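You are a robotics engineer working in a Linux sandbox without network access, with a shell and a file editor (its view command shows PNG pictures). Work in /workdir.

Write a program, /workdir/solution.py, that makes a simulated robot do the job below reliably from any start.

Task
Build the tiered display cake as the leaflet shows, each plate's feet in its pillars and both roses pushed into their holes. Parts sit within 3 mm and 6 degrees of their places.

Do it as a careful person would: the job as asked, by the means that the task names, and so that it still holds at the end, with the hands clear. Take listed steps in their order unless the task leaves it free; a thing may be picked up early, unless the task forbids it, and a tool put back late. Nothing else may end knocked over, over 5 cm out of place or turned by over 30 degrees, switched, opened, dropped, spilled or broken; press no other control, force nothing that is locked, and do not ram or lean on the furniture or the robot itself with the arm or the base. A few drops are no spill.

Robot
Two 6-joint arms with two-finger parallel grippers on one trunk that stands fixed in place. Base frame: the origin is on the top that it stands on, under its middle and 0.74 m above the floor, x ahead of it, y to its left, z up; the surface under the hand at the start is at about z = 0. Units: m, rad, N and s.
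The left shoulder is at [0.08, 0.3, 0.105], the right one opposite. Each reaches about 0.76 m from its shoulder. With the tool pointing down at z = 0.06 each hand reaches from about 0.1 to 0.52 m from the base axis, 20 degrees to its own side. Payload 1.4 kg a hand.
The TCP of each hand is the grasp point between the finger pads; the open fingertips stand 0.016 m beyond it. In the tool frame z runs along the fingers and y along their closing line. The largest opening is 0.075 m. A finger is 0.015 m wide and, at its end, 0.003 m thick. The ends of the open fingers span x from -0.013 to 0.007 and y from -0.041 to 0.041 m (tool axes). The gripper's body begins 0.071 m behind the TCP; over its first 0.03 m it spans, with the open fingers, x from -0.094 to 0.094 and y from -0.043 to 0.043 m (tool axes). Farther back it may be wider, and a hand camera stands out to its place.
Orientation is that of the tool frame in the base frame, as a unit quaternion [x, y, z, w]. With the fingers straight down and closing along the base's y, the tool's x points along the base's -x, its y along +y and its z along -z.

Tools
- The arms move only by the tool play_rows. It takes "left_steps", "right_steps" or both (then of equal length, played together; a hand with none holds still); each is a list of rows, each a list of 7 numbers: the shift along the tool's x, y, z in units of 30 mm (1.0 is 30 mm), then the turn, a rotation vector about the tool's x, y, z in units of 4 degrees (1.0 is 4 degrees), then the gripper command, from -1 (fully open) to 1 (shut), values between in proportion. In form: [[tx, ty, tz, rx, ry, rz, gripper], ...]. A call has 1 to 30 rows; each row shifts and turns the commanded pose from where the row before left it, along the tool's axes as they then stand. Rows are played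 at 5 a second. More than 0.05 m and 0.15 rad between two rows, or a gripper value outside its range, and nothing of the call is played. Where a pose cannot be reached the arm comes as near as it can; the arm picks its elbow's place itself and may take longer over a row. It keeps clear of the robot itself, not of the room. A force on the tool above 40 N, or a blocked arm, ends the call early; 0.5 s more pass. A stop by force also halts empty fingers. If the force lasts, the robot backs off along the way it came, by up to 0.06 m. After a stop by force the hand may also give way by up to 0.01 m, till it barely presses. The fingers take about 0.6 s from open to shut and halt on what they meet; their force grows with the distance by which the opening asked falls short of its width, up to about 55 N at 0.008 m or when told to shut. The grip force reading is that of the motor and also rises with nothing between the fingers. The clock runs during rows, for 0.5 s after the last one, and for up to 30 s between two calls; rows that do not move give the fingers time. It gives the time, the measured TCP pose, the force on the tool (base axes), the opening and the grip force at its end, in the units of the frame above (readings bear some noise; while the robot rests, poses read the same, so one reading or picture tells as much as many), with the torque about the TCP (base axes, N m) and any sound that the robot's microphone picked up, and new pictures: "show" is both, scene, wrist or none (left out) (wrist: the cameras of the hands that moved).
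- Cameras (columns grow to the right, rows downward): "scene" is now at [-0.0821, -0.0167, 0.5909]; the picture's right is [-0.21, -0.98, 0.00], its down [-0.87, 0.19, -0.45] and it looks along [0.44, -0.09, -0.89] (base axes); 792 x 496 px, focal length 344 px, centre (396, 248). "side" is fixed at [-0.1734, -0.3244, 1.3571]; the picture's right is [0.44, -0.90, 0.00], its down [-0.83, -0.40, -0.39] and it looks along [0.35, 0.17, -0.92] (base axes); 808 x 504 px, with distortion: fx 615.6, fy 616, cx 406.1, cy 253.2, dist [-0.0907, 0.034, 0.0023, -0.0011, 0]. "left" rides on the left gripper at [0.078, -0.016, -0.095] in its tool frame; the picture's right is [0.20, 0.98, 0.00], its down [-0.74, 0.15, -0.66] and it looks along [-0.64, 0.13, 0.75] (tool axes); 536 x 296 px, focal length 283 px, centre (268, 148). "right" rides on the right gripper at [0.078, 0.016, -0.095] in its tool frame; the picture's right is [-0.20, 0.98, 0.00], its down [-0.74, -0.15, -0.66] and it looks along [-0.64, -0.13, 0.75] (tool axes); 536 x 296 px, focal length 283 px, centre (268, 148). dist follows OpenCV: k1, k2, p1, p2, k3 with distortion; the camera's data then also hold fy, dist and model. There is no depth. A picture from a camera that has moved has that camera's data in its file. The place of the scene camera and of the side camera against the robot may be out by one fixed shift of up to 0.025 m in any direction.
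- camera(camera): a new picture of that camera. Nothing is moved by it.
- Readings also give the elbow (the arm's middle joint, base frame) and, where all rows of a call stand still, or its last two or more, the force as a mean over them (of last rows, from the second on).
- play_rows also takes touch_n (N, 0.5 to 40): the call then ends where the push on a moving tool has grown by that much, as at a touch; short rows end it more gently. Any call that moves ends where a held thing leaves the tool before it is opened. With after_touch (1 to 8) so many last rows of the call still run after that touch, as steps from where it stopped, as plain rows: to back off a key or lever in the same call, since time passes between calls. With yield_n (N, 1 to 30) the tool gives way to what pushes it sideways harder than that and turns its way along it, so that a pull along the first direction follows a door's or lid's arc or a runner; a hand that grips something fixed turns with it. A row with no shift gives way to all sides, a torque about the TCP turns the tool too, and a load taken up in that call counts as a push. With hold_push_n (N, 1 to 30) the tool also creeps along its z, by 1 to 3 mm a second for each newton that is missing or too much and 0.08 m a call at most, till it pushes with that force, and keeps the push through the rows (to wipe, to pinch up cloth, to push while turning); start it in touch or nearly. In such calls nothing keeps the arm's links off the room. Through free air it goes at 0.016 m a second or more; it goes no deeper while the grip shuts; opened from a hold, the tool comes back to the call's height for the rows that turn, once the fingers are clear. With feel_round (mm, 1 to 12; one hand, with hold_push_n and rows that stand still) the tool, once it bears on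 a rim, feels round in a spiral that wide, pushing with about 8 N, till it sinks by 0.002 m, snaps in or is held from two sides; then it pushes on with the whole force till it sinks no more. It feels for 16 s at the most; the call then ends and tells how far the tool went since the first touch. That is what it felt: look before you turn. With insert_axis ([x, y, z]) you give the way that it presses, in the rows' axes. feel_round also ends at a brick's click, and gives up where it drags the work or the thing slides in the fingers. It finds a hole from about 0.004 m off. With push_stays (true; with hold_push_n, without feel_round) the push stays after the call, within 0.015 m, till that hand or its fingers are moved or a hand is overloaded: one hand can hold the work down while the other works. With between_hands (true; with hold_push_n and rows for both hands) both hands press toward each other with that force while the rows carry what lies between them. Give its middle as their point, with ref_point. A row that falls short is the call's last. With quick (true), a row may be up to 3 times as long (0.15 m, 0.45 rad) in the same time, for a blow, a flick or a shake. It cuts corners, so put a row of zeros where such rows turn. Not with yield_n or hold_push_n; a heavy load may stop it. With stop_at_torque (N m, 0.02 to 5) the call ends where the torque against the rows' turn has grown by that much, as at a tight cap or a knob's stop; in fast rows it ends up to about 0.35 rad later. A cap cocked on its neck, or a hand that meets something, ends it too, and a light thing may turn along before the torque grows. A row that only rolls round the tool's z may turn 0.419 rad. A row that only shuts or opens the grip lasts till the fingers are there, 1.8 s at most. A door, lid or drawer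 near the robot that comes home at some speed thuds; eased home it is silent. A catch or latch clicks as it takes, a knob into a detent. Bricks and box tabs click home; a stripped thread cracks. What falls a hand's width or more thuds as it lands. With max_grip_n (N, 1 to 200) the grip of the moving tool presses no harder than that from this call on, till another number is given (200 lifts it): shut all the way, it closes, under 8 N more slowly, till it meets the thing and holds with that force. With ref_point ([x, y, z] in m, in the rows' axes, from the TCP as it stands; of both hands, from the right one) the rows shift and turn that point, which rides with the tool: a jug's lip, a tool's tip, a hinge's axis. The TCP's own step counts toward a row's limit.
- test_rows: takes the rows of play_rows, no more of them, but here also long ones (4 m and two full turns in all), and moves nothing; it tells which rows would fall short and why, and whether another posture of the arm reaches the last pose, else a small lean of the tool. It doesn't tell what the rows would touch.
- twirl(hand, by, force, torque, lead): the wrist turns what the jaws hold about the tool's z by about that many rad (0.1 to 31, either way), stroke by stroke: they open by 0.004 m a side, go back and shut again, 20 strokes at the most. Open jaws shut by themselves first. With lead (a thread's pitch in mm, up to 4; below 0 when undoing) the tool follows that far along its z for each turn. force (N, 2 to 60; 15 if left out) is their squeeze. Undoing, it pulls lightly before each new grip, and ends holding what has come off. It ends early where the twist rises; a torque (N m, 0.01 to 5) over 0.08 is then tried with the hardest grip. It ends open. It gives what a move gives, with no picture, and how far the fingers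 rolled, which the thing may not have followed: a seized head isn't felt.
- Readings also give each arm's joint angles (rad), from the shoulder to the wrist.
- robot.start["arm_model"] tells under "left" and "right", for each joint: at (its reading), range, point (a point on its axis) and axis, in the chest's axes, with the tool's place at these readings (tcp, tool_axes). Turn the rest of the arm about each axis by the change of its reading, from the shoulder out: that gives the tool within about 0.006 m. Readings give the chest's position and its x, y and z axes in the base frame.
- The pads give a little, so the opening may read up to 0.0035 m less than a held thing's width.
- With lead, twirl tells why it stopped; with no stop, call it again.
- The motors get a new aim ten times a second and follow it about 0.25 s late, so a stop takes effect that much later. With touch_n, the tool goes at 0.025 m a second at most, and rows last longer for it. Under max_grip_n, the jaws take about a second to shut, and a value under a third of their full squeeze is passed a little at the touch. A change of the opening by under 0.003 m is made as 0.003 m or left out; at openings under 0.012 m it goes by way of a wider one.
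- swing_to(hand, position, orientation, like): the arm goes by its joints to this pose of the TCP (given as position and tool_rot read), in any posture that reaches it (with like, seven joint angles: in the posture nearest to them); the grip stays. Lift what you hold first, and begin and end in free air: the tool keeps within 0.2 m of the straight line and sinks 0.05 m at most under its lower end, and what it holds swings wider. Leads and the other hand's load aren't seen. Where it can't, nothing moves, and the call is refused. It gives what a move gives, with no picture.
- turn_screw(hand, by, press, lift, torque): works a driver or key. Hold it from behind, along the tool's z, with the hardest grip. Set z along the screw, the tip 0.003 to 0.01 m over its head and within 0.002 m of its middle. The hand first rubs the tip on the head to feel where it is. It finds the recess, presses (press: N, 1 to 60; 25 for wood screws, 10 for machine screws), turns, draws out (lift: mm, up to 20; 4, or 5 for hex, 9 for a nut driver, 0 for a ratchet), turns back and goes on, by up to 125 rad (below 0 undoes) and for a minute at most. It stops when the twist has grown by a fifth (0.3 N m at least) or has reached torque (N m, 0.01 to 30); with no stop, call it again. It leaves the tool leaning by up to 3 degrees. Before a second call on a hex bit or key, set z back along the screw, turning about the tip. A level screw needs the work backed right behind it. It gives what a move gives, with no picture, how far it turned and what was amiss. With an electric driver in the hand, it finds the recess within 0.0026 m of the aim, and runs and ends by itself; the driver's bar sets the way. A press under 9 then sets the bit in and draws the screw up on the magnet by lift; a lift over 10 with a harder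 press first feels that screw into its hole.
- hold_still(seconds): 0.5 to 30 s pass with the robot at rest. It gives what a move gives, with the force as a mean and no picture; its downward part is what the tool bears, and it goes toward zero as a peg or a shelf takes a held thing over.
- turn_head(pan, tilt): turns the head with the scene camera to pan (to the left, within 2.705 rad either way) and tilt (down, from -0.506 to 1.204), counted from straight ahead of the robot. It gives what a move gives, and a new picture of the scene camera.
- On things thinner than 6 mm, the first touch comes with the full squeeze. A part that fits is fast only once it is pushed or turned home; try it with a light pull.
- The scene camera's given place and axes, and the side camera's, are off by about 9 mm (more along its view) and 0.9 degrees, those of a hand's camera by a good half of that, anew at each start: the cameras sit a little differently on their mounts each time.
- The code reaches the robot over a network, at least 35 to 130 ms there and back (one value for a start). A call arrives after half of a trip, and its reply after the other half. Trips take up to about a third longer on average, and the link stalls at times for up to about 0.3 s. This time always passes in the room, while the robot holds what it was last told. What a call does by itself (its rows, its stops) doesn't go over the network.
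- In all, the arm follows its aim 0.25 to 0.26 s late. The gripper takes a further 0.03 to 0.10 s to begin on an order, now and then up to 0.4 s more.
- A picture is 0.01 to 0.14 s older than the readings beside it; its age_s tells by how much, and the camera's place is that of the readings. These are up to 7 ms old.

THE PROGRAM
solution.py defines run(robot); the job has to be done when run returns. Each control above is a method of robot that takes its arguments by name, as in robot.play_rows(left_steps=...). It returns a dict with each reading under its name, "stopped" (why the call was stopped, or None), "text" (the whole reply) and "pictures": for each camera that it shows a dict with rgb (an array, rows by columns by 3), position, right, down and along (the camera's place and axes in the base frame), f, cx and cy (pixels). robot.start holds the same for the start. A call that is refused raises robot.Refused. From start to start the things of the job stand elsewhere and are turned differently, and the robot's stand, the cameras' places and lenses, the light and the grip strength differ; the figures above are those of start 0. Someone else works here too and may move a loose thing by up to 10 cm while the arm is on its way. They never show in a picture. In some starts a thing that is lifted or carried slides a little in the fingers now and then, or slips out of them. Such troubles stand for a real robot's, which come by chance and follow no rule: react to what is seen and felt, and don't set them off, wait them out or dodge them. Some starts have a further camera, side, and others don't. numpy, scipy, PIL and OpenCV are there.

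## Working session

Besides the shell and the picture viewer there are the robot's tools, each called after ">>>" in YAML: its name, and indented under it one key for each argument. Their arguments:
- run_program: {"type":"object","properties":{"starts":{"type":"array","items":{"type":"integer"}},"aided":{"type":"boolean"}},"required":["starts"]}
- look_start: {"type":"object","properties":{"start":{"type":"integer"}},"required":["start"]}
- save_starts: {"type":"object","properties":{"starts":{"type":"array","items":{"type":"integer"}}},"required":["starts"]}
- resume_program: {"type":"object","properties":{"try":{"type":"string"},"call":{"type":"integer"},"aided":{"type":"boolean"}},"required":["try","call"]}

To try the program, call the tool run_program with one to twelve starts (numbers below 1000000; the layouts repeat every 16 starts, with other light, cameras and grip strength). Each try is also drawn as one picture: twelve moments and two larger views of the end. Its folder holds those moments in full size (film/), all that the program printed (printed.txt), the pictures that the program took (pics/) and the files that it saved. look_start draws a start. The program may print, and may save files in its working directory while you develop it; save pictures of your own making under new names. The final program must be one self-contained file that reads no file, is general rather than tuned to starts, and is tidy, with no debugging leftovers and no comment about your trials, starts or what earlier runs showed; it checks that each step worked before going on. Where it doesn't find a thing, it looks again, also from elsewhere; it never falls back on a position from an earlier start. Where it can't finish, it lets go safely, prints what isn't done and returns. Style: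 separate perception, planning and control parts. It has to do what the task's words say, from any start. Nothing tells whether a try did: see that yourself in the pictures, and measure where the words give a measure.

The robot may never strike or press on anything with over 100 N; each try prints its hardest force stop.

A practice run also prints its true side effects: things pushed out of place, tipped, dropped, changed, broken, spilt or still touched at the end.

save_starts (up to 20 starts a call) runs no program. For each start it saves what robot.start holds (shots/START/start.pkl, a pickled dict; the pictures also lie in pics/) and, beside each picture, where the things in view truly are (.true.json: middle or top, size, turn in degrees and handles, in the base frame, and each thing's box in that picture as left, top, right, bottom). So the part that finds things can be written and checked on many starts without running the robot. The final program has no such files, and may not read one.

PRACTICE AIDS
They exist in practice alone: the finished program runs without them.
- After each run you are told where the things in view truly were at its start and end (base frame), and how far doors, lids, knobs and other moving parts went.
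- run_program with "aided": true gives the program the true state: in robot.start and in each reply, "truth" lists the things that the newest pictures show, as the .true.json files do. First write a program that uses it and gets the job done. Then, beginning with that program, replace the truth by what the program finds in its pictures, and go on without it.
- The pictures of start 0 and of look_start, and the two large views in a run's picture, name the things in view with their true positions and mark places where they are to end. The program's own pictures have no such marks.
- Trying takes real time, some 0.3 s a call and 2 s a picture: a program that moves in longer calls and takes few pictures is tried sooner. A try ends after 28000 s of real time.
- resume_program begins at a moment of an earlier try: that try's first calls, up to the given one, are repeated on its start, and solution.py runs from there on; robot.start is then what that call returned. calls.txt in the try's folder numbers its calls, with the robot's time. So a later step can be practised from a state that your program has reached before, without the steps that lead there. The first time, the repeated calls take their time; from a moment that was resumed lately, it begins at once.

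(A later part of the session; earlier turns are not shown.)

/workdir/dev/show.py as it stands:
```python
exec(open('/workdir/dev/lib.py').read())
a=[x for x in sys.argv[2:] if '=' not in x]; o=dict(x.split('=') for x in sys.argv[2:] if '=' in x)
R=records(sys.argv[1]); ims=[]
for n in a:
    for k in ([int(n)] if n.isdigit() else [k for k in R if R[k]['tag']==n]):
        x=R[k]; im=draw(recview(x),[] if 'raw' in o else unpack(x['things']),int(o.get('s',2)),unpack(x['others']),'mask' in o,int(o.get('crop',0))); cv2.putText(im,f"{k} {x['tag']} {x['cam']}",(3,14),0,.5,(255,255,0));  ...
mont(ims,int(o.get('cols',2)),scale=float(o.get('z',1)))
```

```bash
cd /workdir && ls && wc -l src/* && cat dev/build.py && ls runs | tail -15
```

```text
dev
pics
runs
shots
solution.py
src
start0
   244 src/a_geometry.py
   217 src/b_shapes.py
   243 src/c_view.py
   171 src/d_find.py
   137 src/e_calibrate.py
   170 src/f_space.py
   327 src/g_plan.py
   230 src/h_control.py
   341 src/i_scene.py
   417 src/j_job.py
  2497 total
import glob,sys,re
src=''.join(open(f).read() for f in sorted(glob.glob('/workdir/src/*.py')))
if sys.argv[1:]==['final']:
    src=''.join(l for l in src.splitlines(True) if not l.rstrip().endswith('#D')).replace('\n         bench.','\n        bench.')
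else:
    src+=open('/workdir/dev/dbg.py').read()+''.join(open(f).read() if f.endswith('.py') else '\nSTATE=%r\n'%__import__('base64').b64encode(open(f,'rb').read()) for f in sys.argv[1:])+'''
_run=run
def run(robot):
    t=time.process_time()
    try: _run(Counted(robot))
    except Exception: note(traceback.format_exc()); print(traceback.format_exc()[-600:])
    note('cpu',time.process_time()-t,'rss',__import__('resource').getrusage(0).ru_maxrss>>10)
'''
compile(src,'solution.py','exec'); open('/workdir/solution.py','w').write(src); print(len(src.splitlines()),'lines')
060_start113
060_start114
060_start115
060_start117
061_start111
062_start116
062_start118
062_start119
062_start120
062_start121
062_start122
062_start123
062_start124
062_start125
062_start133
```

```bash
cd /workdir && ls runs/062_start118 && cat runs/062_start118/printed.txt | head -50 && cat runs/062_start133/printed.txt | head -30
```

```text
calls.txt
film
film.png
log.txt
pics
printed.txt
solution.py
state_0066.pkl
state_0120.pkl
state_0164.pkl
state_0199.pkl
state_0238.pkl
state_0293.pkl
state_0371.pkl
state_0404.pkl
state_0463.pkl
state_0613.pkl
state_0677.pkl
state_0724.pkl
trace.txt
views.pkl
short pillar: it is no longer where it was
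short pillar: it does not go into its seat
short pillar: it does not go into its seat
short pillar: it does not go into its seat
middle tier: the left arm's move ended early: out of reach
middle tier: the left arm's move ended early: out of reach
middle tier: the left arm's move ended early: out of reach
```

```bash
cd /workdir && cat src/j_job.py
```

```text
@dataclass(eq=False)
class Step:
    """One part, the tier that carries it, and its place on that tier."""
    name: str
    shape: Turned
    base: Turned
    place: np.ndarray


TOLERANCE = np.array([3 * MM, 3 * MM, 6 * DEG])
FAR_FIRST = [3, 0, 2, 1]
LEAFLET_STEPS = [
    Step("pink rose", ROSE, BOTTOM, BOTTOM.holes[4]),
    *(Step("tall pillar", TALL, BOTTOM, hole) for hole in BOTTOM.holes[FAR_FIRST]),
    Step("middle tier", MIDDLE, BOTTOM, UP * (BOTTOM.top + TALL.top)),
    *(Step("short pillar", SHORT, MIDDLE, hole) for hole in MIDDLE.holes[FAR_FIRST]),
    Step("top tier", TOP, MIDDLE, UP * (MIDDLE.top + SHORT.top)),
    Step("red rose", ROSE, TOP, TOP.holes[0])]


class Fitting:
    """Carries out one step: takes the part, brings it over its seat, sets it in and checks it."""

    ATTEMPTS = 16

    def __init__(self, bench, number):
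        self.bench, self.rig, self.step = bench, bench.rig, LEAFLET_STEPS[number]
        self.name, self.shape, self.is_tier = self.step.name, self.step.shape, self.step.shape in STANDS
        self.wanted = [step.name for step in LEAFLET_STEPS[number:] if step.name == self.name]
        self.first_on_base = LEAFLET_STEPS[number - 1].shape is self.step.base
        self.last_known, self.attempts = bench.tiers.get(self.shape), iter(range(self.ATTEMPTS))
        self.released = self.fallen = self.seat_in_doubt = False
        self.passed_over, self.base_missed, self.pushes, self.cameras = 0, 0, 0, []

    @property
    def base(self):
        return self.bench.tiers[self.step.base]

    @property
    def seat(self):
        return self.base.frame @ shift(self.step.place)

    def miss(self, part):
        """How a part is off its seat: the distance across, the height and the angle."""
        way = gap(seated_pose(part, self.seat), part.frame)
        return np.array([norm(way[:2]), way[2], norm(way[3:])])

    @property
    def limits(self):
        """The miss that is let pass: less than the tolerance, as long as another try may do better."""
        if self.shape is ROSE:
            return TOLERANCE * np.minimum(np.array([0.8, 0.4, 0.75]) + 0.2 * max(self.pushes - 1, 0), 1.0)
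        return TOLERANCE * [0.8, 0.8, 0.35 if self.is_tier else 0.75]

    def is_stuck_in(self, part):
        """Whether a rose's stem may be in its tight hole, so that lifting the rose would lift the tier."""
        tip = part.at(UP * self.shape.bottom) - self.seat[:3, 3]
        return self.shape is ROSE and norm(tip[:2]) < 3.5 * MM and tip[2] < 2.5 * MM and self.miss(part)[2] < 20 * DEG

    @property
    def stuck(self):
        """Whether the pictures plainly showed a rose part of the way in its hole."""
        return bool(self.last_known) and self.last_known.score > 0.4 and self.is_stuck_in(self.last_known)

    def space_for(self, hand, width, load=None):
        model, other = self.rig.arm(hand).model, self.rig.arm(other_hand(hand)).model
        return Space(model, self.bench.besides(self.last_known), bulk_of(other, parked(other)), width, load)

    def delivery(self):
        seat = nearest_turn(self.seat, self.last_known.frame) if self.is_tier else self.seat
        return Delivery(self.shape, seat, self.space_for)

    def carry_out(self):
        """True once the part sits in its place; False if the tier of the step before has to be checked again."""
        for arm in self.rig.arms:
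            arm.model.shunned.clear()
        self.bench.futile = []
        for attempt in self.attempts:
            self.bench.unrest = min(0.7 * attempt, 2.0)
            step_back = self.first_on_base and self.base_missed > 1
            try:
                self.recover(afresh=step_back or attempt % 4 == 3)
                if step_back:
                    self.base_missed = 0
                    return False
                if not self.released:
                    self.deliver()
                self.check()
                return True
            except self.rig.mishaps as setback:
                print(f"{self.name}: {setback}")
                note("SETBACK", setback, '' if isinstance(setback, Setback) else traceback.format_exc())  #D
        raise Setback(f"the {self.name} could not be put in place")

    def deliver(self):
        arm = next((arm for arm in self.rig.arms if arm.load), None) or self.pick()
        if not self.is_stuck_in(arm.held):
            arm = self.bring(arm)
            self.line_up(arm)
        self.push_home(arm)

    # ---- After a setback ----

    def recover(self, afresh=False):
        """Opens the hands that hold nothing, draws the hands back, and notes where a part was lost."""
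        for arm in self.rig.arms:
            other = self.rig.other(arm)
            if arm.load and not arm.holds and not other.holds:
                self.last_known, self.fallen, self.cameras = arm.held, True, []
                self.released = (self.miss(arm.held)[:2] < [0.01, 0.06]).all()
            if arm.load and (other.holds or not arm.holds or self.is_stuck_in(arm.held)):
                if self.is_stuck_in(arm.held):
                    self.last_known, self.released = arm.held, True
                arm.open(released_width(arm.load))
            with suppress(Blocked):
                arm.withdraw()
            if arm.load and afresh and not self.is_tier:
                self.set_down(arm)
        if self.seat_in_doubt:
            self.seat_in_doubt, self.cameras = False, []
            self.bench.follow_cake()
        if afresh:
            self.cameras = []
            self.bench.weed_out(self.last_known)

    def set_down(self, arm):
        """Lays a small part on the table; rests a tier on its stand or else on its pillars."""
        if self.is_tier:
            rests = self.bench.furniture[STANDS[self.shape]].frame @ pose(turn(2, np.arange(0, 90, 10) * DEG))
            moves = (Delivery(self.shape, rest, self.space_for).seating(arm.hand, arm.load)
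                     for rest in [*rests, self.seat])
            move = next(filter(None, moves), None)
        else:
            move = setting_down(self.space_for(arm.hand, arm.width, arm.load), arm.hand)
        if not move:
            raise Setback("there is no way to put it down")
        self.approach(move).glide(move.tool, 0.004)
        self.last_known = self.bench.remember(arm.held)
        self.let_go(arm, arm.tool[:3, :3] @ leaving(arm.load) if self.is_tier else move.away)

    # ---- Taking the part ----

    def find(self):
        bench = self.bench
        if self.shape in bench.tiers:
            return bench.locate_tier(bench.tiers[self.shape])
        if self.stuck:
            return self.last_known, []
        if self.fallen:
            spot = self.last_known.centre - UP * backdrop(self.last_known.centre, DOWN, bench.fixtures)[0]
            view = bench.look_down(spot, (0.24, 0.28))
            bench.take_stock(view, 0.45, self.shape if bench.on_a_tier(self.last_known) else None)
        known = sum(part.name == self.name for part in bench.loose)
        if known < (len(self.wanted) if self.fallen or self.passed_over else 1):
            bench.search(self.wanted, self.shape)
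        self.fallen = False
        return bench.locate(self.name, self.passed_over)

    def approach(self, move, share=1.0):
        arm = self.rig.arm(move.hand)
        if not arm.load:
            arm.open(move.opening)
        self.bench.go(arm, arm.model.solve(move.before(share)))
        arm.settle(move.before(share), 1.5 * MM)
        arm.way_out = move.before(share)
        return arm

    def close_on(self, arm, move, part):
        with suppress(Blocked):
            arm.reach(move.before(0.5), tolerance=1.2 * MM)
            arm.reach(move.tool, tolerance=1 * MM)
        if norm(gap(arm.tool, move.tool)[:3]) > 5 * MM:
            raise Blocked(f"the {arm.hand} hand cannot get to it")
        note("closing", gap(arm.tool, move.tool) * ([1e3] * 3 + [57.3] * 3))  #D
        arm.grip(200 if self.is_tier or self.pushes else 30)
        load = part.moved(inverse(arm.tool))
        arm.load = between_pads(load)
        note("gripped", arm.width)  #D
        if not 0.35 * held_width(load) < arm.width < held_width(load) + 6 * MM:
            arm.model.shunned.append(arm.q)
            arm.open(move.opening)
            raise Setback(f"the {arm.hand} hand did not get hold of it")

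    def pick(self):
        bench = self.bench
        part, views = self.find()
        self.last_known = part
        move = self.delivery().picking(part)
        if not move:
            self.passed_over += 1
            raise Setback("no hand can take it where it lies")
        note("pick", move.hand, move.cost, move.opening, move.tool[:3, 2], (inverse(move.tool) @ part.frame)[:3, 2:].T.ravel())  #D
        arm = self.approach(move)
        view, others = bench.look(None if self.is_tier else arm), bench.besides(part)
        seen = fit(part, [view.doubted(3 * MM) if self.is_tier else view] + views, resting_belief(part), others)
        score = fit(seen, [view], near(seen.frame, (2 if self.is_tier else 0.5) * MM, 1 * DEG), others, (3, 2)).score
        note("hover", seen, score, true_near(seen.centre), view=view, things=[seen], others=others)  #D
        if Outline(seen, view, others).share > 0.2 and (score < 0.3 or norm(seen.centre - part.centre) > 7 * MM):
            part.score = 0.0
            raise Setback("it is no longer where it was")
        if not self.is_tier and not self.stuck:
            move.tool = seen.frame @ inverse(part.frame) @ move.tool
            part = bench.remember(seen, part)
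        self.close_on(arm, move, part)
        bench.forget(part)
        if self.is_tier:
            bench.loose = [other for other in bench.loose if self.shape.distance(part.local(other.centre)) > 0.01]
            arm.bear(WEIGHTS[self.shape])
            arm.way_out = shift(lifting(part, bench.fixtures)) @ move.tool
            arm.reach(arm.way_out, 0.004, tolerance=2 * MM)
        elif not self.is_stuck_in(part):
            arm.withdraw()
        return arm

    # ---- Bringing it to its seat ----

    def study_load(self, arm, views):
        """Finds how the part lies in the hand, and tells whether the views show it."""
        if not arm.holds:
            raise Setback(f"it slipped out of the {arm.hand} hand")
        seen = find_held(arm.held, arm.tool, views, self.bench.things)
        note("held", seen, gap(arm.held.frame, seen.frame) * ([1e3] * 3 + [57.3] * 3), true_near(seen.centre), seen.scores.round(2), view=views, things=[seen], others=self.bench.things)  #D
        from_outside = [norm(view.eye - (arm.tool @ arm.model.mount)[:3, 3]) > 0.02 for view in views]
        shown = seen.score > 0.25 and not (seen.scores[from_outside] < 0.25).all()
        if shown:
            arm.load = seen.moved(inverse(arm.tool))
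        return shown

    def study_over_seat(self, arm, views):
        anchored = [self.bench.anchored(view, self.base) for view in views]
        if not any(anchored):
            self.seat_in_doubt, self.base_missed = True, self.base_missed + 1
            raise Setback(f"the {TIER_NAMES[self.step.base]} is not seen where it was")
        if not self.study_load(arm, [exact or view.doubted() for exact, view in zip(anchored, views)]):
            raise Setback("the pictures do not show how it lies in the hand")

    def bring(self, arm):
        """Gets the part over its seat, in the sight of the other hand; gives the arm that then holds it."""
        delivery = self.delivery()
        for _ in range(8):
            move, planned = delivery.onward(arm.hand, arm.load), arm.load
            if not move:
                break
            note("onward", move.hand, move.cost, move.offer is not None, move.tool[:3, 2], move.tool[:3, 3])  #D
            if move.offer is not None:
                arm = self.hand_over(arm, move)
                continue
            self.approach(move)
            self.study_over_seat(arm, self.views_of_load(arm))
            if as_planned(planned, arm.load):
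                return arm
        raise Setback("there is no way to its seat")

    def views_of_load(self, arm):
        """Pictures of the held part from different sides. The cameras that took the last ones stay there."""
        held, observer = arm.held, self.rig.other(arm)
        views = [] if self.is_tier else [self.bench.look(arm)]
        self.cameras, wanted = [None] + [arm] * len(views), inspections(held)
        telling = [view for view in views
                   if self.shape is not ROSE and view.frame[2, 2] < -0.3 and seen_from_aside(held, view)]
        for target, ranges, elevations, sights, keep_low in wanted[len(telling):]:
            with suppress(Blocked):
                views.append(self.bench.watch(target, ranges, elevations, sights,
                                              view_dislike(held, keep_low, telling, self.bench.tiers)))
                telling.append(views[-1])
                self.cameras[0] = observer
        return views if self.cameras[0] else views + [self.bench.look()]

    def hand_over(self, giver, move):
        self.bench.go(giver, giver.model.solve(move.offer))
        giver.settle(move.offer, 1.5 * MM)
        planned = giver.load.moved(move.offer)
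        views = [view.doubted() for view in self.views_of_load(giver)]
        if not self.study_load(giver, views):
            giver.model.shunned.append(giver.q)
            raise Setback("the pictures do not show how it lies in the hand")
        if not as_planned(planned, giver.held):
            return giver
        grasp = inverse(planned.frame) @ move.tool
        move.tool = giver.held.frame @ grasp
        taker, offered = self.approach(move, 1.3), giver.held
        self.study_load(giver, [self.bench.look(taker), self.bench.look(giver).doubted()])
        if not as_planned(offered, giver.held):
            return giver
        move.tool = giver.held.frame @ grasp
        self.close_on(taker, move, giver.held)
        if self.is_tier:
            taker.bear(giver.weight)
        taker.way_out = None
        self.let_go(giver, giver.tool[:3, :3] @ leaving(giver.load) * 1.3)
        return taker

    @staticmethod
    def let_go(arm, away):
        was_loaded, spot = arm.weight, arm.tool
        if was_loaded:
            arm.bear(0.0)
        arm.way_out = shift(away) @ spot
        arm.open(released_width(arm.load))
        if was_loaded:
            arm.settle(spot, 3 * MM)
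        arm.withdraw()

    # ---- Setting it in ----

    def tool_over_seat(self, arm, height=0.0):
        return shift(height * UP) @ seated_pose(arm.held, self.seat) @ inverse(arm.load.frame)

    def hover(self, arm, clear, tolerance=0.7 * MM):
        """Brings the tip of the peg, or the feet, to some height over the seat."""
        def entered():
            return self.is_stuck_in(arm.held)

        if not entered():
            arm.reach(self.tool_over_seat(arm, clear - self.shape.bottom), 0.004, until=entered,
                      point=arm.load.at(UP * self.shape.bottom), tolerance=tolerance * np.array([1, 1, 3]))

    def line_up(self, arm):
        """Aims the part at its seat until the pictures show it right over it."""
        clear, tip = (8 if self.shape is ROSE else 4) * MM, UP * self.shape.bottom
        self.hover(arm, clear + 6 * MM, 1.4 * MM)
        for _ in range(3):
            self.hover(arm, clear)
            if self.is_stuck_in(arm.held):
                return
            expected = arm.held.at(tip)
            self.study_over_seat(arm, [self.bench.look(camera) for camera in self.cameras])
            if norm(arm.held.at(tip) - expected) > (1.5 if self.shape in PILLARS else 2.5) * MM:
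                self.study_over_seat(arm, self.views_of_load(arm))
            aside, askew = norm((arm.held.at(tip) - self.seat[:3, 3])[:2]), self.miss(arm.held)[2]
            note("aimed", aside * 1e3, askew * 57.3)  #D
            if aside < 1.3 * MM and askew < (1.2 if self.is_tier else 2.5) * DEG:
                break
        if self.shape is ROSE:
            self.hover(arm, 4 * MM)

    def push_home(self, arm):
        """Lowers the part into its seat, pushes until it sinks no further, and lets go."""
        home, depth = self.tool_over_seat(arm), -self.shape.bottom
        arm.way_out = self.tool_over_seat(arm, 0.035)
        arm.glide(home, 0.003)
        heights = [np.inf, self.miss(arm.held)[1]]
        note("lowered", heights[-1], gap(arm.tool, home) * ([1e3] * 3 + [57.3] * 3))  #D
        for force in (4, 8, 12, 16, 20, 24, 28, 32) if self.shape is ROSE else (2, 4, 6):
            at_rest = self.shape is not ROSE or force > 16 + 8 * self.pushes and heights[-2] - heights[-1] < 1 * MM
            missed_hole = force > 8 and heights[-1] > depth - 2 * MM
            if missed_hole or at_rest and heights[-1] < 1 * MM or heights[-1] < -(3 + 5 * self.pushes) * MM:
                break
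            arm.press(home, force)
            heights.append(self.miss(arm.held)[1])
            note("pressed", force, heights[-1], gap(arm.tool, home) * ([1e3] * 3 + [57.3] * 3))  #D
        if heights[-1] > (0.27 if self.shape in PILLARS else 0.55) * depth:
            self.seat_in_doubt = True
            raise Setback("it does not go into its seat")
        arm.press(arm.tool, arm.weight)
        self.last_known, self.released = arm.held, True
        self.pushes += self.shape is ROSE
        if self.step.base is TOP:
            self.straighten_cake(arm)
        self.let_go(arm, arm.tool[:3, :3] @ leaving(arm.load) if self.is_tier else 0.035 * UP)

    def straighten_cake(self, arm):
        """The pillars have some play, so a push may leave the cake leaning. Sets it upright by the held part."""
        tier, others = self.base, self.bench.besides(self.base) + [arm.held]
        for _ in range(3):
            views = [self.bench.look(camera) for camera in self.cameras] or self.views_of_load(arm)
            seen = fit(tier, [view.doubted() for view in views],
                       near(tier.frame, [3 * MM, 3 * MM, 0.5 * MM], 0.3 * DEG), others)
            lean = (seen.centre - tier.centre) * [1, 1, 0]
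            note("lean", lean * 1e3, seen.score, true_near(seen.centre), view=views, things=[seen], others=others)  #D
            if seen.score < 0.4 or not 1.2 * MM < norm(lean) < 5 * MM:
                break
            arm.reach(shift(-lean) @ arm.tool, tolerance=0.5 * MM)

    def check(self):
        """Makes sure that the part sits in its seat; in doubt, by pictures from further sides."""
        bench = self.bench
        placed = replace(self.last_known, frame=seated_pose(self.last_known, self.seat))
        self.last_known = bench.remember(placed, self.last_known)
        views, self.cameras = [bench.look(camera) for camera in self.cameras], []
        for further in range(3):
            if further or not views:
                target, ranges, elevations, sights, keep_low = inspections(placed)[0]
                views.append(bench.watch(target, ranges, elevations, sights[sights[:, 2] >= self.seat[2, 3] - 1 * MM],
                                         view_dislike(placed, keep_low, views, bench.tiers), [placed]))
            seen = fit(placed, [bench.anchored(view, self.base) or view.doubted() for view in views],
                       near(placed.frame, 2 * MM, 3 * DEG), bench.besides(placed), (8, 5, 3, 2))
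            note("check", seen, self.miss(seen) * [1e3, 1e3, 57.3], true_near(seen.centre), seen.scores.round(2), view=views, things=[seen], others=bench.besides(placed))  #D
            if seen.score > 0.33 and (np.abs(self.miss(seen)) < self.limits).all():
                return bench.build_in(placed)
        self.last_known, self.released, self.fallen = bench.remember(seen, placed), False, True
        raise Setback("it does not sit in its place")


def run(robot):
    bench, fittings, done = Bench(Rig(robot)), [], 0
    bench, done = restore(bench, done)  #D
    try:
        if bench.head is None:  #D
         bench.explore()
         bench.search([step.name for step in LEAFLET_STEPS if step.shape not in STANDS])
        fittings = [Fitting(bench, number) for number in range(len(LEAFLET_STEPS))]
        for earlier in fittings[:done]: earlier.released = True  #D
        while done < len(fittings):
            checkpoint(bench, done, LEAFLET_STEPS[done].name)  #D
            done += 1 if fittings[done].carry_out() else -1
    except bench.rig.mishaps as failure:
        print(f"Giving up: {failure}. Not in place: {', '.join(step.name for step in LEAFLET_STEPS[done:])}.")
    for arm in sorted(bench.rig.arms, key=lambda arm: not arm.holds):
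        with suppress(*bench.rig.mishaps):
            if arm.load:
                fittings[done].recover()
            if arm.holds:
                fittings[done].set_down(arm)
            bench.park(arm)
```

```bash
cd /workdir && grep -n -i -E "setback|does not|no longer" runs/062_start118/log.txt | head; wc -l runs/062_start118/log.txt; grep -n -i -E "out of reach" runs/062_start133/log.txt | head
```

```text
209:c415 SETBACK it is no longer where it was  
265:c517 SETBACK it does not go into its seat  
280:c537 SETBACK it does not go into its seat  
294:c554 SETBACK it does not go into its seat  
398 runs/062_start118/log.txt
155:c316 !! play_rows None [left hand out of reach, approached as far as the arm can: row 9 (row 9: the arm would meet the other arm; short by 0.011 m and 0.122 rad)] 
157:c318 !! play_rows None [left hand out of reach, approached as far as the arm can: row 1 (row 1: the arm would meet the other arm; short by 0.008 m and 0.017 rad)] 
159:c319 SETBACK the left arm's move ended early: out of reach  
161:c320 !! play_rows None [left hand out of reach, approached as far as the arm can: row 1 (row 1: the arm would meet the other arm; short by 0.005 m and 0.017 rad)] 
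163:c321 SETBACK the left arm's move ended early: out of reach  
165:c322 !! play_rows None [left hand out of reach, approached as far as the arm can: row 1 (row 1: the arm would meet the other arm; short by 0.005 m and 0.017 rad)] 
167:c323 SETBACK the left arm's move ended early: out of reach  
```

```bash
cd /workdir && sed -n 225,325p runs/062_start118/log.txt | cut -c1-260
```

```text
c456 aimed 0.401 1.99 
c457 lowered 0.00119 [ 0.1017  0.2424 -1.1901  0.2071  0.2352  0.256 ] 
c458 pressed 2 -0.000407 [ 0.3182 -0.2345  0.3942  0.3152  0.51    0.1627] 
c463 anchor 0.764 [-0.5581 -0.2654 -0.2387  0.0303 -0.0654 -0.2395] 
c463 anchor 0 [0. 0. 0. 0. 0. 0.] 
c463 check <short pillar [ 0.3336 -0.1797  0.1755] tilt 0.8 az -43 s 0.56> [ 1.7924 -0.0133  0.8474] None [0.68 0.47]  #129 #130
c463 checkpoint 8 short pillar 
c466 stock [<red rose [0.3984 0.0654 0.0189] tilt 0.0 az -86 s 0.65> <short pillar [ 0.4077 -0.0163  0.0102] tilt 91.4 az -143 s 0.79>]  #131
c467 anchoring left [ 1.2 -0.1  0.5  0.2 -0.6  0.8] 0 
c471 located <short pillar [ 0.4077 -0.0163  0.0102] tilt 91.4 az -143 s 0.79> <short pillar [ 0.4071 -0.0166  0.0092] tilt 92.3 az -142 s 0.72> None  #132 #133
c471 pick right 0.987 0.034 [ 0.1687  0.1294 -0.9771] [ 0.9848  0.     -0.1736 -0.0345  0.      0.0146] 
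c479 hover <short pillar [ 0.4071 -0.0161  0.0087] tilt 92.5 az -142 s 0.71> 0.726 None  #134
c483 closing [-0.3745 -0.3266 -0.0044 -0.1127  0.0865  0.1996] 
c484 gripped 0.016 
c485 onward right 0.677 False [ 0.4913  0.8521 -0.1804] [ 0.2842 -0.2296  0.1981] 
c490 anchor 0.786 [-0.5815 -1.8758 -0.4404 -0.032   0.0169 -0.218 ] 
c490 anchor 0.762 [-1.0826 -0.441  -0.416  -0.2077  0.1108 -0.0702] 
c490 held <short pillar [ 0.2894 -0.2223  0.2123] tilt 0.6 az -140 s 0.59> [-0.0868  1.0837  1.4056  1.3814  0.0043  0.0167] None [0.59 0.58]  #135 #136
c496 anchor 0.758 [-0.8725 -0.4868 -0.1516 -0.2632  0.029  -0.0454] 
c496 anchor 0.729 [-0.478  -2.1049 -1.125  -0.0482 -0.0968 -0.2735] 
c496 held <short pillar [ 0.2879 -0.2208  0.1917] tilt 4.2 az -56 s 0.54> [-1.2702  2.5952  0.673   3.2183  2.1095  0.052 ] None [0.68 0.43]  #137 #138
c499 anchor 0.731 [-0.4875 -2.1031 -1.1133 -0.0326 -0.0913 -0.254 ] 
c499 anchor 0.742 [-0.8561 -0.238  -0.5868  0.0113 -0.0197  0.0534] 
c499 held <short pillar [ 0.2875 -0.2201  0.1915] tilt 5.8 az -53 s 0.53> [-0.7324  1.1171 -0.2996  1.2154  1.1641  0.0483] None [0.43 0.65]  #139 #140
c499 aimed 5.1 5.79 
c503 anchor 0.737 [-0.856  -0.249  -0.587   0.0147 -0.0188  0.0603] 
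c503 anchor 0.715 [-0.3804 -1.902  -0.9167 -0.0038  0.0823 -0.2104] 
c503 held <short pillar [ 0.2887 -0.2235  0.1917] tilt 1.4 az 109 s 0.57> [ 0.259  -1.3611  0.4826 -1.5701 -0.799  -0.0579] None [0.71 0.47]  #141 #142
c506 anchor 0.695 [-0.3846 -1.9054 -0.9188 -0.0221  0.0904 -0.2192] 
c506 anchor 0.736 [-0.6542  0.0665 -0.7638 -0.0361 -0.0287  0.0389] 
c506 held <short pillar [ 0.2887 -0.2236  0.1917] tilt 1.3 az 131 s 0.55> [ 0.0933  0.003   0.0066  0.4118 -0.3535  0.0415] None [0.41 0.73]  #143 #144
c506 aimed 1.76 1.28 
c513 anchor 0.736 [-0.7293  0.0364 -0.7831 -0.0402 -0.0351  0.0405] 
c513 anchor 0.701 [-0.5785 -1.7195 -0.9448  0.0043 -0.0967 -0.0103] 
c513 held <short pillar [ 0.2883 -0.2219  0.1917] tilt 0.9 az 4 s 0.56> [ 0.1177  0.1801 -0.0375 -0.0535  0.713  -0.0223] None [0.67 0.46]  #145 #146
c513 aimed 0.695 0.93 
c514 lowered 0.013 [ -0.673    0.0943 -12.6005  -1.5531   2.0505  -0.5244] 
c515 pressed 2 0.0129 [ -0.1596  -0.596  -12.8716  -0.0223   0.7222  -0.036 ] 
c516 pressed 4 0.0125 [  0.5921  -0.6949 -12.58     0.839    0.5373  -0.2721] 
c517 pressed 6 0.0116 [  0.5878  -0.6885 -11.7565   0.8033  -0.2274  -0.2288] 
c517 SETBACK it does not go into its seat  
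c521 follow < [ 0.3101 -0.2005  0.032 ] tilt 0.0 az 0 s 0.84> < [ 0.31   -0.2009  0.031 ] tilt 0.2 az -66 s 0.36> [-0.1869 -0.3814  0.      0.      0.      3.0002]  #147
c521 onward right 0.114 False [ 0.5026  0.835  -0.2239] [ 0.284  -0.2304  0.1965] 
c524 anchoring right [ 0.1 -0.6  0.7 -1.1 -0.1  1.7] 0 
c528 anchor 0.754 [-0.4375 -1.7906 -1.0035 -0.1362 -0.0499 -0.0331] 
c528 anchor 0.782 [-1.0408 -0.8272 -0.3316 -0.3405  0.1269  0.0288] 
c528 held <short pillar [ 0.2882 -0.2233  0.2115] tilt 0.4 az -178 s 0.56> [-0.3789 -0.2568  0.3266  0.5657  0.0229  0.035 ] None [0.44 0.69]  #148 #149
c533 anchor 0.775 [-0.7709 -0.7212 -0.2845 -0.3583  0.1169  0.0321] 
c533 anchor 0.688 [-0.2971 -1.8829 -0.9428 -0.0614  0.0926  0.0296] 
c533 held <short pillar [ 0.2884 -0.2221  0.1919] tilt 1.5 az 142 s 0.52> [ 0.1452  0.1544 -0.4815 -0.7826 -1.1297 -0.0018] None [0.72 0.38]  #150 #151
c533 aimed 0.691 1.5 
c534 lowered 0.0126 [ -0.045    0.3583 -12.0788  -2.156    2.561   -0.7463] 
c535 pressed 2 0.0131 [ -0.1603   0.3543 -12.9541  -0.4747   0.8161  -0.5599] 
c536 pressed 4 0.0125 [  0.1296   0.1817 -12.4502  -0.0215   0.5262  -0.4635] 
c537 pressed 6 0.0116 [  0.5147  -0.4391 -11.6405   0.6884   0.2341  -0.4777] 
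c537 SETBACK it does not go into its seat  
c541 follow < [ 0.3102 -0.2003  0.0319] tilt 0.0 az 91 s 0.57> < [ 0.3103 -0.2004  0.0327] tilt 0.3 az 135 s 0.36> [0.1895 0.1437 0.     0.     0.     0.    ]  #152
c541 onward right 0.0339 False [ 0.4986  0.8357 -0.2303] [ 0.2849 -0.2305  0.1967] 
c546 anchor 0.757 [-0.4123 -1.751  -0.9656 -0.0826  0.0799  0.0932] 
c546 anchor 0.762 [-0.5041 -0.5096 -0.0711 -0.2204  0.0066  0.04  ] 
c546 held <short pillar [ 0.2876 -0.2228  0.2114] tilt 0.3 az 169 s 0.52> [-0.3116 -0.1165  0.3846  0.2069 -0.1257  0.0126] None [0.35 0.72]  #153 #154
c550 anchor 0.746 [-0.6248 -0.4862 -0.1522 -0.2147 -0.0007  0.0509] 
c550 anchor 0.685 [-0.0444 -1.9207 -0.9643 -0.0132 -0.053  -0.0254] 
c550 held <short pillar [ 0.2886 -0.2221  0.1919] tilt 0.2 az 115 s 0.52> [ 0.2169  0.4079 -0.2461 -0.2147 -0.0695 -0.007 ] None [0.74 0.37]  #155 #156
c550 aimed 0.428 0.233 
c551 lowered 0.0128 [  0.0935  -0.2735 -12.4774  -1.708    1.6066  -0.6114] 
c552 pressed 2 0.0129 [  0.1342  -0.5841 -12.7645  -0.4157   0.4696  -0.5414] 
c553 pressed 4 0.0121 [  0.2153  -0.6771 -12.0563  -0.1009   0.2507  -0.4395] 
c554 pressed 6 0.0115 [  0.3036  -0.7346 -11.4662   0.0498   0.311   -0.7273] 
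c554 SETBACK it does not go into its seat  
c564 anchoring right [-0.8  0.   0.5  0.   0.5 -0. ] 0 
c568 follow < [ 0.3101 -0.2005  0.032 ] tilt 0.0 az 0 s 0.84> < [ 0.3095 -0.2011  0.0321] tilt 0.2 az 174 s 0.28> [-0.6196 -0.6133  0.      0.      0.      0.    ]  #157
c570 stock [<short pillar [ 0.1707 -0.0182  0.0072] tilt 90.7 az -115 s 0.74> <short pillar [0.1967 0.0983 0.0095] tilt 91.7 az 84 s 0.84>]  #158
c574 located <short pillar [ 0.1707 -0.0182  0.0072] tilt 90.7 az -115 s 0.74> <short pillar [ 0.1714 -0.0175  0.0085] tilt 91.3 az -115 s 0.68> None  #159 #160
c574 pick left 0.17 0.034 [ 0.0091  0.0198 -0.9998] [-1.     -0.      0.      0.035   0.      0.0085] 
c576 anchoring right [-0.7  0.2 -0.   0.5  0.3 -0.4] 0 
c579 hover <short pillar [ 0.1708 -0.0177  0.0083] tilt 91.9 az -115 s 0.68> 0.679 None  #161
c583 closing [ 0.7813 -0.1337  0.5654 -0.1275 -0.1251  0.4219] 
c584 gripped 0.016 
c585 onward left 0 False [ 0.3379 -0.9412 -0.0016] [ 0.2857 -0.2151  0.1968] 
c596 anchor 0 [0. 0. 0. 0. 0. 0.] 
c596 anchor 0.729 [ 0.5845 -1.2779 -1.7301  0.0702  0.3304 -0.0596] 
c596 anchor 0.703 [ 0.543  -1.4403 -0.7375  0.0292 -0.1733 -0.1231] 
c596 held <short pillar [ 0.2882 -0.2215  0.2103] tilt 1.9 az 144 s 0.52> [-0.3965  0.1549  0.0446 -1.0961 -1.6024  0.0126] None [0.37 0.63 0.75]  #162 #163 #164
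c601 anchor 0.689 [ 0.5393 -1.5283 -0.6696  0.0327 -0.1905 -0.0988] 
c601 anchor 0.0763 [0.6427 0.347  0.4151 0.0481 0.0437 0.    ] 
c601 held <short pillar [ 0.2886 -0.2225  0.1952] tilt 0.2 az -139 s 0.42> [ 0.3297  0.0679  0.7366  0.1208 -0.1437 -0.001 ] None [0.65 0.23]  #165 #166
c601 aimed 0.423 0.249 
c602 lowered -5.8e-05 [-0.0703  0.223   0.1182  0.4867  0.1293 -0.012 ] 
c607 anchor 0.694 [ 0.4217 -1.6118 -0.9279  0.1396 -0.0963 -0.0275] 
c607 anchor 0 [0. 0. 0. 0. 0. 0.] 
c607 check <short pillar [ 0.288  -0.226   0.1772] tilt 1.5 az -80 s 0.58> [3.2081 1.6972 1.456 ] None [0.57 0.58]  #167 #168
c609 anchoring left [ 0.9 -0.3  0.8 -0.2 -0.5  0.4] 0 
c613 anchor 0.694 [ 0.4217 -1.6118 -0.9279  0.1396 -0.0963 -0.0275] 
c613 anchor 0 [0. 0. 0. 0. 0. 0.] 
c613 anchor 0.762 [ 0.9391 -1.1832  0.2891  0.0153 -0.1452 -0.2167] 
c613 check <short pillar [ 0.2885 -0.2231  0.1759] tilt 1.2 az -0 s 0.58> [0.6618 0.443  1.16  ] None [0.59 0.56 0.59]  #169 #170 #171
c613 checkpoint 9 short pillar 
c616 stock [<short pillar [0.1967 0.097  0.0088] tilt 91.0 az 84 s 0.82>]  #172
c618 located <short pillar [0.1967 0.097  0.0088] tilt 91.0 az 84 s 0.82> <short pillar [0.1971 0.0971 0.0083] tilt 92.3 az 84 s 0.70> None  #173 #174
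c618 pick left 0.593 0.034 [-0.0554 -0.5312 -0.8454] [-0.866  -0.     -0.5     0.0303  0.      0.026 ] 
```

```bash
cd /workdir && sed -n 135,195p runs/062_start133/log.txt | cut -c1-260
```

```text
c277 anchor 0.639 [-0.4543  0.5722 -0.4502  0.0426  0.0175 -0.0242] 
c277 anchor 0.901 [ 0.3446 -0.0788 -0.6743 -0.1312  0.0681  0.0848] 
c277 held <tall pillar [ 0.2742 -0.215   0.099 ] tilt 1.0 az -80 s 0.59> [-0.2058 -0.086  -0.3612  0.9515  0.0515 -0.0123] None [0.68 0.56]  #78 #79
c277 aimed 0.466 0.993 
c278 lowered 6.18e-05 [-0.0914  0.4158 -0.0754 -0.1195  0.0729  0.092 ] 
c283 anchor 0.654 [-0.4277  0.5744 -0.5116  0.073  -0.0227 -0.    ] 
c283 anchor 0.957 [ 0.5846  0.3408 -1.1356 -0.1357 -0.0243 -0.    ] 
c283 check <tall pillar [ 0.2739 -0.2151  0.0828] tilt 0.5 az 8 s 0.63> [1.2553 0.2608 0.5114] None [0.7 0.6]  #80 #81
c283 checkpoint 5 middle tier 
c285 tier located < [ 0.2923 -0.5003  0.0626] tilt 0.0 az 100 s 0.81> None  #82
c285 stock []  #83
c285 pick right 6.48 0.026 [ 0.9981 -0.0321 -0.0522] [-0.      0.9986 -0.0523  0.074  -0.002   0.0001] 
c288 anchoring right [-0.3 -0.6  0.4  1.6  0.1 -1.3] 0 
c293 hover < [ 0.2922 -0.5003  0.0628] tilt 0.1 az 135 s 0.76> 0.722 None  #84
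c297 closing [ 0.2936  0.3009 -0.7323  0.3075 -0.0394 -0.0242] 
c298 gripped 0.0033 
c300 onward left 4.26 True [ 0.9647 -0.2632  0.    ] [0.2835 0.0514 0.1545] 
c301 anchoring left [ 0.9 -0.1  0.4  0.2 -0.4  0.3] 0 
c312 anchoring left [-0.3  0.4  0.1  1.4  0.1 -0.8] 0 
c314 held < [0.3197 0.1168 0.1714] tilt 0.9 az -152 s 0.68> [-2.7646 -0.0447 -0.6987  0.3068 -0.123   0.3891] None [0.75 0.61]  #85 #86
c316 !! play_rows None [left hand out of reach, approached as far as the arm can: row 9 (row 9: the arm would meet the other arm; short by 0.011 m and 0.122 rad)] 
c316 anchoring left [ -1.    5.4 -16.4  65.5   0.9 -92.5] 0 
c318 !! play_rows None [left hand out of reach, approached as far as the arm can: row 1 (row 1: the arm would meet the other arm; short by 0.008 m and 0.017 rad)] 
c318 anchoring left [-0.   0.1 -0.2  0.3  0.  -0.2] 0 
c319 SETBACK the left arm's move ended early: out of reach  
c319 onward left 4.68 True [ 0.441  -0.8975  0.    ] [0.3388 0.1274 0.1613] 
c320 !! play_rows None [left hand out of reach, approached as far as the arm can: row 1 (row 1: the arm would meet the other arm; short by 0.005 m and 0.017 rad)] 
c320 anchoring left [-0.   0.1 -0.2  0.5  0.2 -0.4] 0 
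c321 SETBACK the left arm's move ended early: out of reach  
c321 onward left 4.92 True [-0.0712 -0.9975  0.    ] [0.3153 0.0101 0.162 ] 
c322 !! play_rows None [left hand out of reach, approached as far as the arm can: row 1 (row 1: the arm would meet the other arm; short by 0.005 m and 0.017 rad)] 
c322 anchoring left [-0.   0.2  0.2 -0.5 -0.1  0.1] 0 
c323 SETBACK the left arm's move ended early: out of reach  
c327 stock []  #87
c327 onward left 10.7 True [ 0.7417 -0.6708  0.    ] [ 0.2567 -0.0217  0.1696] 
c334 held < [0.3221 0.0198 0.1905] tilt 0.5 az 156 s 0.59> [ 1.6139  0.4916  2.2629 -0.3229 -0.0737 -0.8746] None [0.69 0.51]  #88 #89
c340 held < [0.3208 0.0194 0.1876] tilt 0.7 az 119 s 0.51> [-1.3444 -0.5496 -2.8472 -0.3664  0.0879 -3.0032] None [0.42 0.59]  #90 #91
c348 closing [-0.214  -0.486   0.2242 -0.2565 -0.0294 -0.0313] 
c349 gripped 0.0033 
c353 onward left 0.0418 False [-0.4648 -0.8854  0.    ] [ 0.2565 -0.1991  0.116 ] 
c363 anchor 0 [0. 0. 0. 0. 0. 0.] 
c363 anchor 0.5 [-0.4827  0.2961 -0.7212  0.1955  0.0386 -0.0003] 
c363 held < [ 0.3073 -0.253   0.1686] tilt 1.0 az -51 s 0.66> [-3.9267 -1.689  -0.8272  0.8417  0.6464  2.5087] None [0.68 0.64]  #92 #93
c372 anchor 0.463 [-0.4569  0.271  -0.7233  0.1838  0.0589 -0.0002] 
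c372 held < [ 0.312  -0.2509  0.1449] tilt 0.3 az -73 s 0.62> [ 0.2522 -0.2488  0.1674  0.0296  0.084   0.894 ] None [0.62]  #94
c372 aimed 0.683 0.943 
c373 lowered 0.00377 [ 2.8429  0.474  -3.5258  0.3073 -0.066   0.1767] 
c374 pressed 2 -0.00162 [ 1.9556  1.0634  0.9559 -0.4407 -0.2718 -0.0268] 
c379 anchor 0.46 [-0.4514  0.3161 -0.7318  0.1583  0.0739 -0.0001] 
c379 check < [ 0.3095 -0.2518  0.1345] tilt 0.1 az 96 s 0.72> [ 2.0491 -0.0367  0.1039] None [0.72]  #95
c379 checkpoint 6 short pillar 
c382 stock [<short pillar [ 0.1394 -0.0336  0.0091] tilt 91.1 az 128 s 0.76>]  #96
c387 located <short pillar [ 0.1394 -0.0336  0.0091] tilt 91.1 az 128 s 0.76> <short pillar [ 0.1401 -0.0341  0.0094] tilt 91.3 az 128 s 0.77> None  #97 #98
c387 pick right 0.5 0.034 [ 0.0136 -0.0177 -0.9997] [-1.      0.      0.      0.016   0.      0.0085] 
c390 hover <short pillar [ 0.1412 -0.0337  0.0088] tilt 91.7 az 127 s 0.75> 0.765 None  #99
c394 closing [ 0.1655  0.4354  0.1783 -0.0287 -0.0655 -0.5078] 
c395 gripped 0.0126 
c396 onward right 0 False [ 0.7636  0.6457 -0.0015] [ 0.3269 -0.2779  0.1772] 
c403 anchor 0.598 [-0.7399  0.2511 -1.1852  0.2369  0.2206  0.0001] 
c403 anchor 0.795 [-1.828  -0.1656 -0.7184 -0.1913  0.015  -0.083 ] 
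c403 anchor 0.591 [ 0.1898  0.564  -1.1075 -0.2132  0.0369 -0.0399] 
```

```bash
cd /workdir && python3 dev/show.py runs/062_start118 132 133 134 135 136 145 146 150 151 155 156 157 crop=150 s=3 cols=4
```

```text
Traceback (most recent call last):
  File "/workdir/dev/show.py", line 3, in <module>
    R=records(sys.argv[1]); ims=[]
  File "<string>", line 68, in records
  File "<string>", line 66, in rundir
IndexError: list index out of range
```

```bash
cd /workdir && python3 dev/show.py 062_start118 132 133 134 135 136 145 146 150 151 155 156 157 crop=150 s=3 cols=4; grep -n "SHORT\b" src/b_shapes.py | head; grep -n "def pillar" -A16 src/b_shapes.py
```

```text
158:SHORT = pillar_shape(9, 6.8, 3.7, 40)
166:PILLARS = {TALL: "tall pillar", SHORT: "short pillar"}
142:def pillar_shape(collar, shaft, peg, height):
143-    return Turned([(0, -13, WHITE), (peg - 1.5, -13, WHITE), (peg, -9, WHITE), (peg, 0, WHITE), (collar, 0, WHITE),
144-                   (collar, 3, WHITE), (shaft, 6, WHITE), (shaft, height - 10, WHITE), (collar, height - 10, WHITE),
145-                   (collar, height - 7.5, WHITE), (collar, height - 4.5, GOLD), (collar, height, WHITE),
146-                   (5.5, height, WHITE), (4, height - 2.5, WHITE), (4, height - 11, DARK), (0, height - 11, DARK)])
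147-
148-
149-def tier_shape(plate, thick, cake, ribbon, height, holes, feet=()):
150-    face, edge = (GOLD, RIM) if feet else (MARBLE, MARBLE)
151-    return Turned([(0, 0, SHADE), (plate, 0, SHADE), (plate, thick, edge), (cake + 2.5, thick, face),
152-                   (cake + 2.5, thick + 3, VAGUE), (cake, thick + 5, VAGUE), (cake, ribbon, RIBBON),
153-                   (cake, height - 3, CREAM), (cake - 1, height - 1, CREAM), (cake - 3, height, CREAM),
154-                   (0, height, CREAM)], holes, feet)
155-
156-
157-TALL = pillar_shape(11, 8, 4, 50)
158-SHORT = pillar_shape(9, 6.8, 3.7, 40)
```

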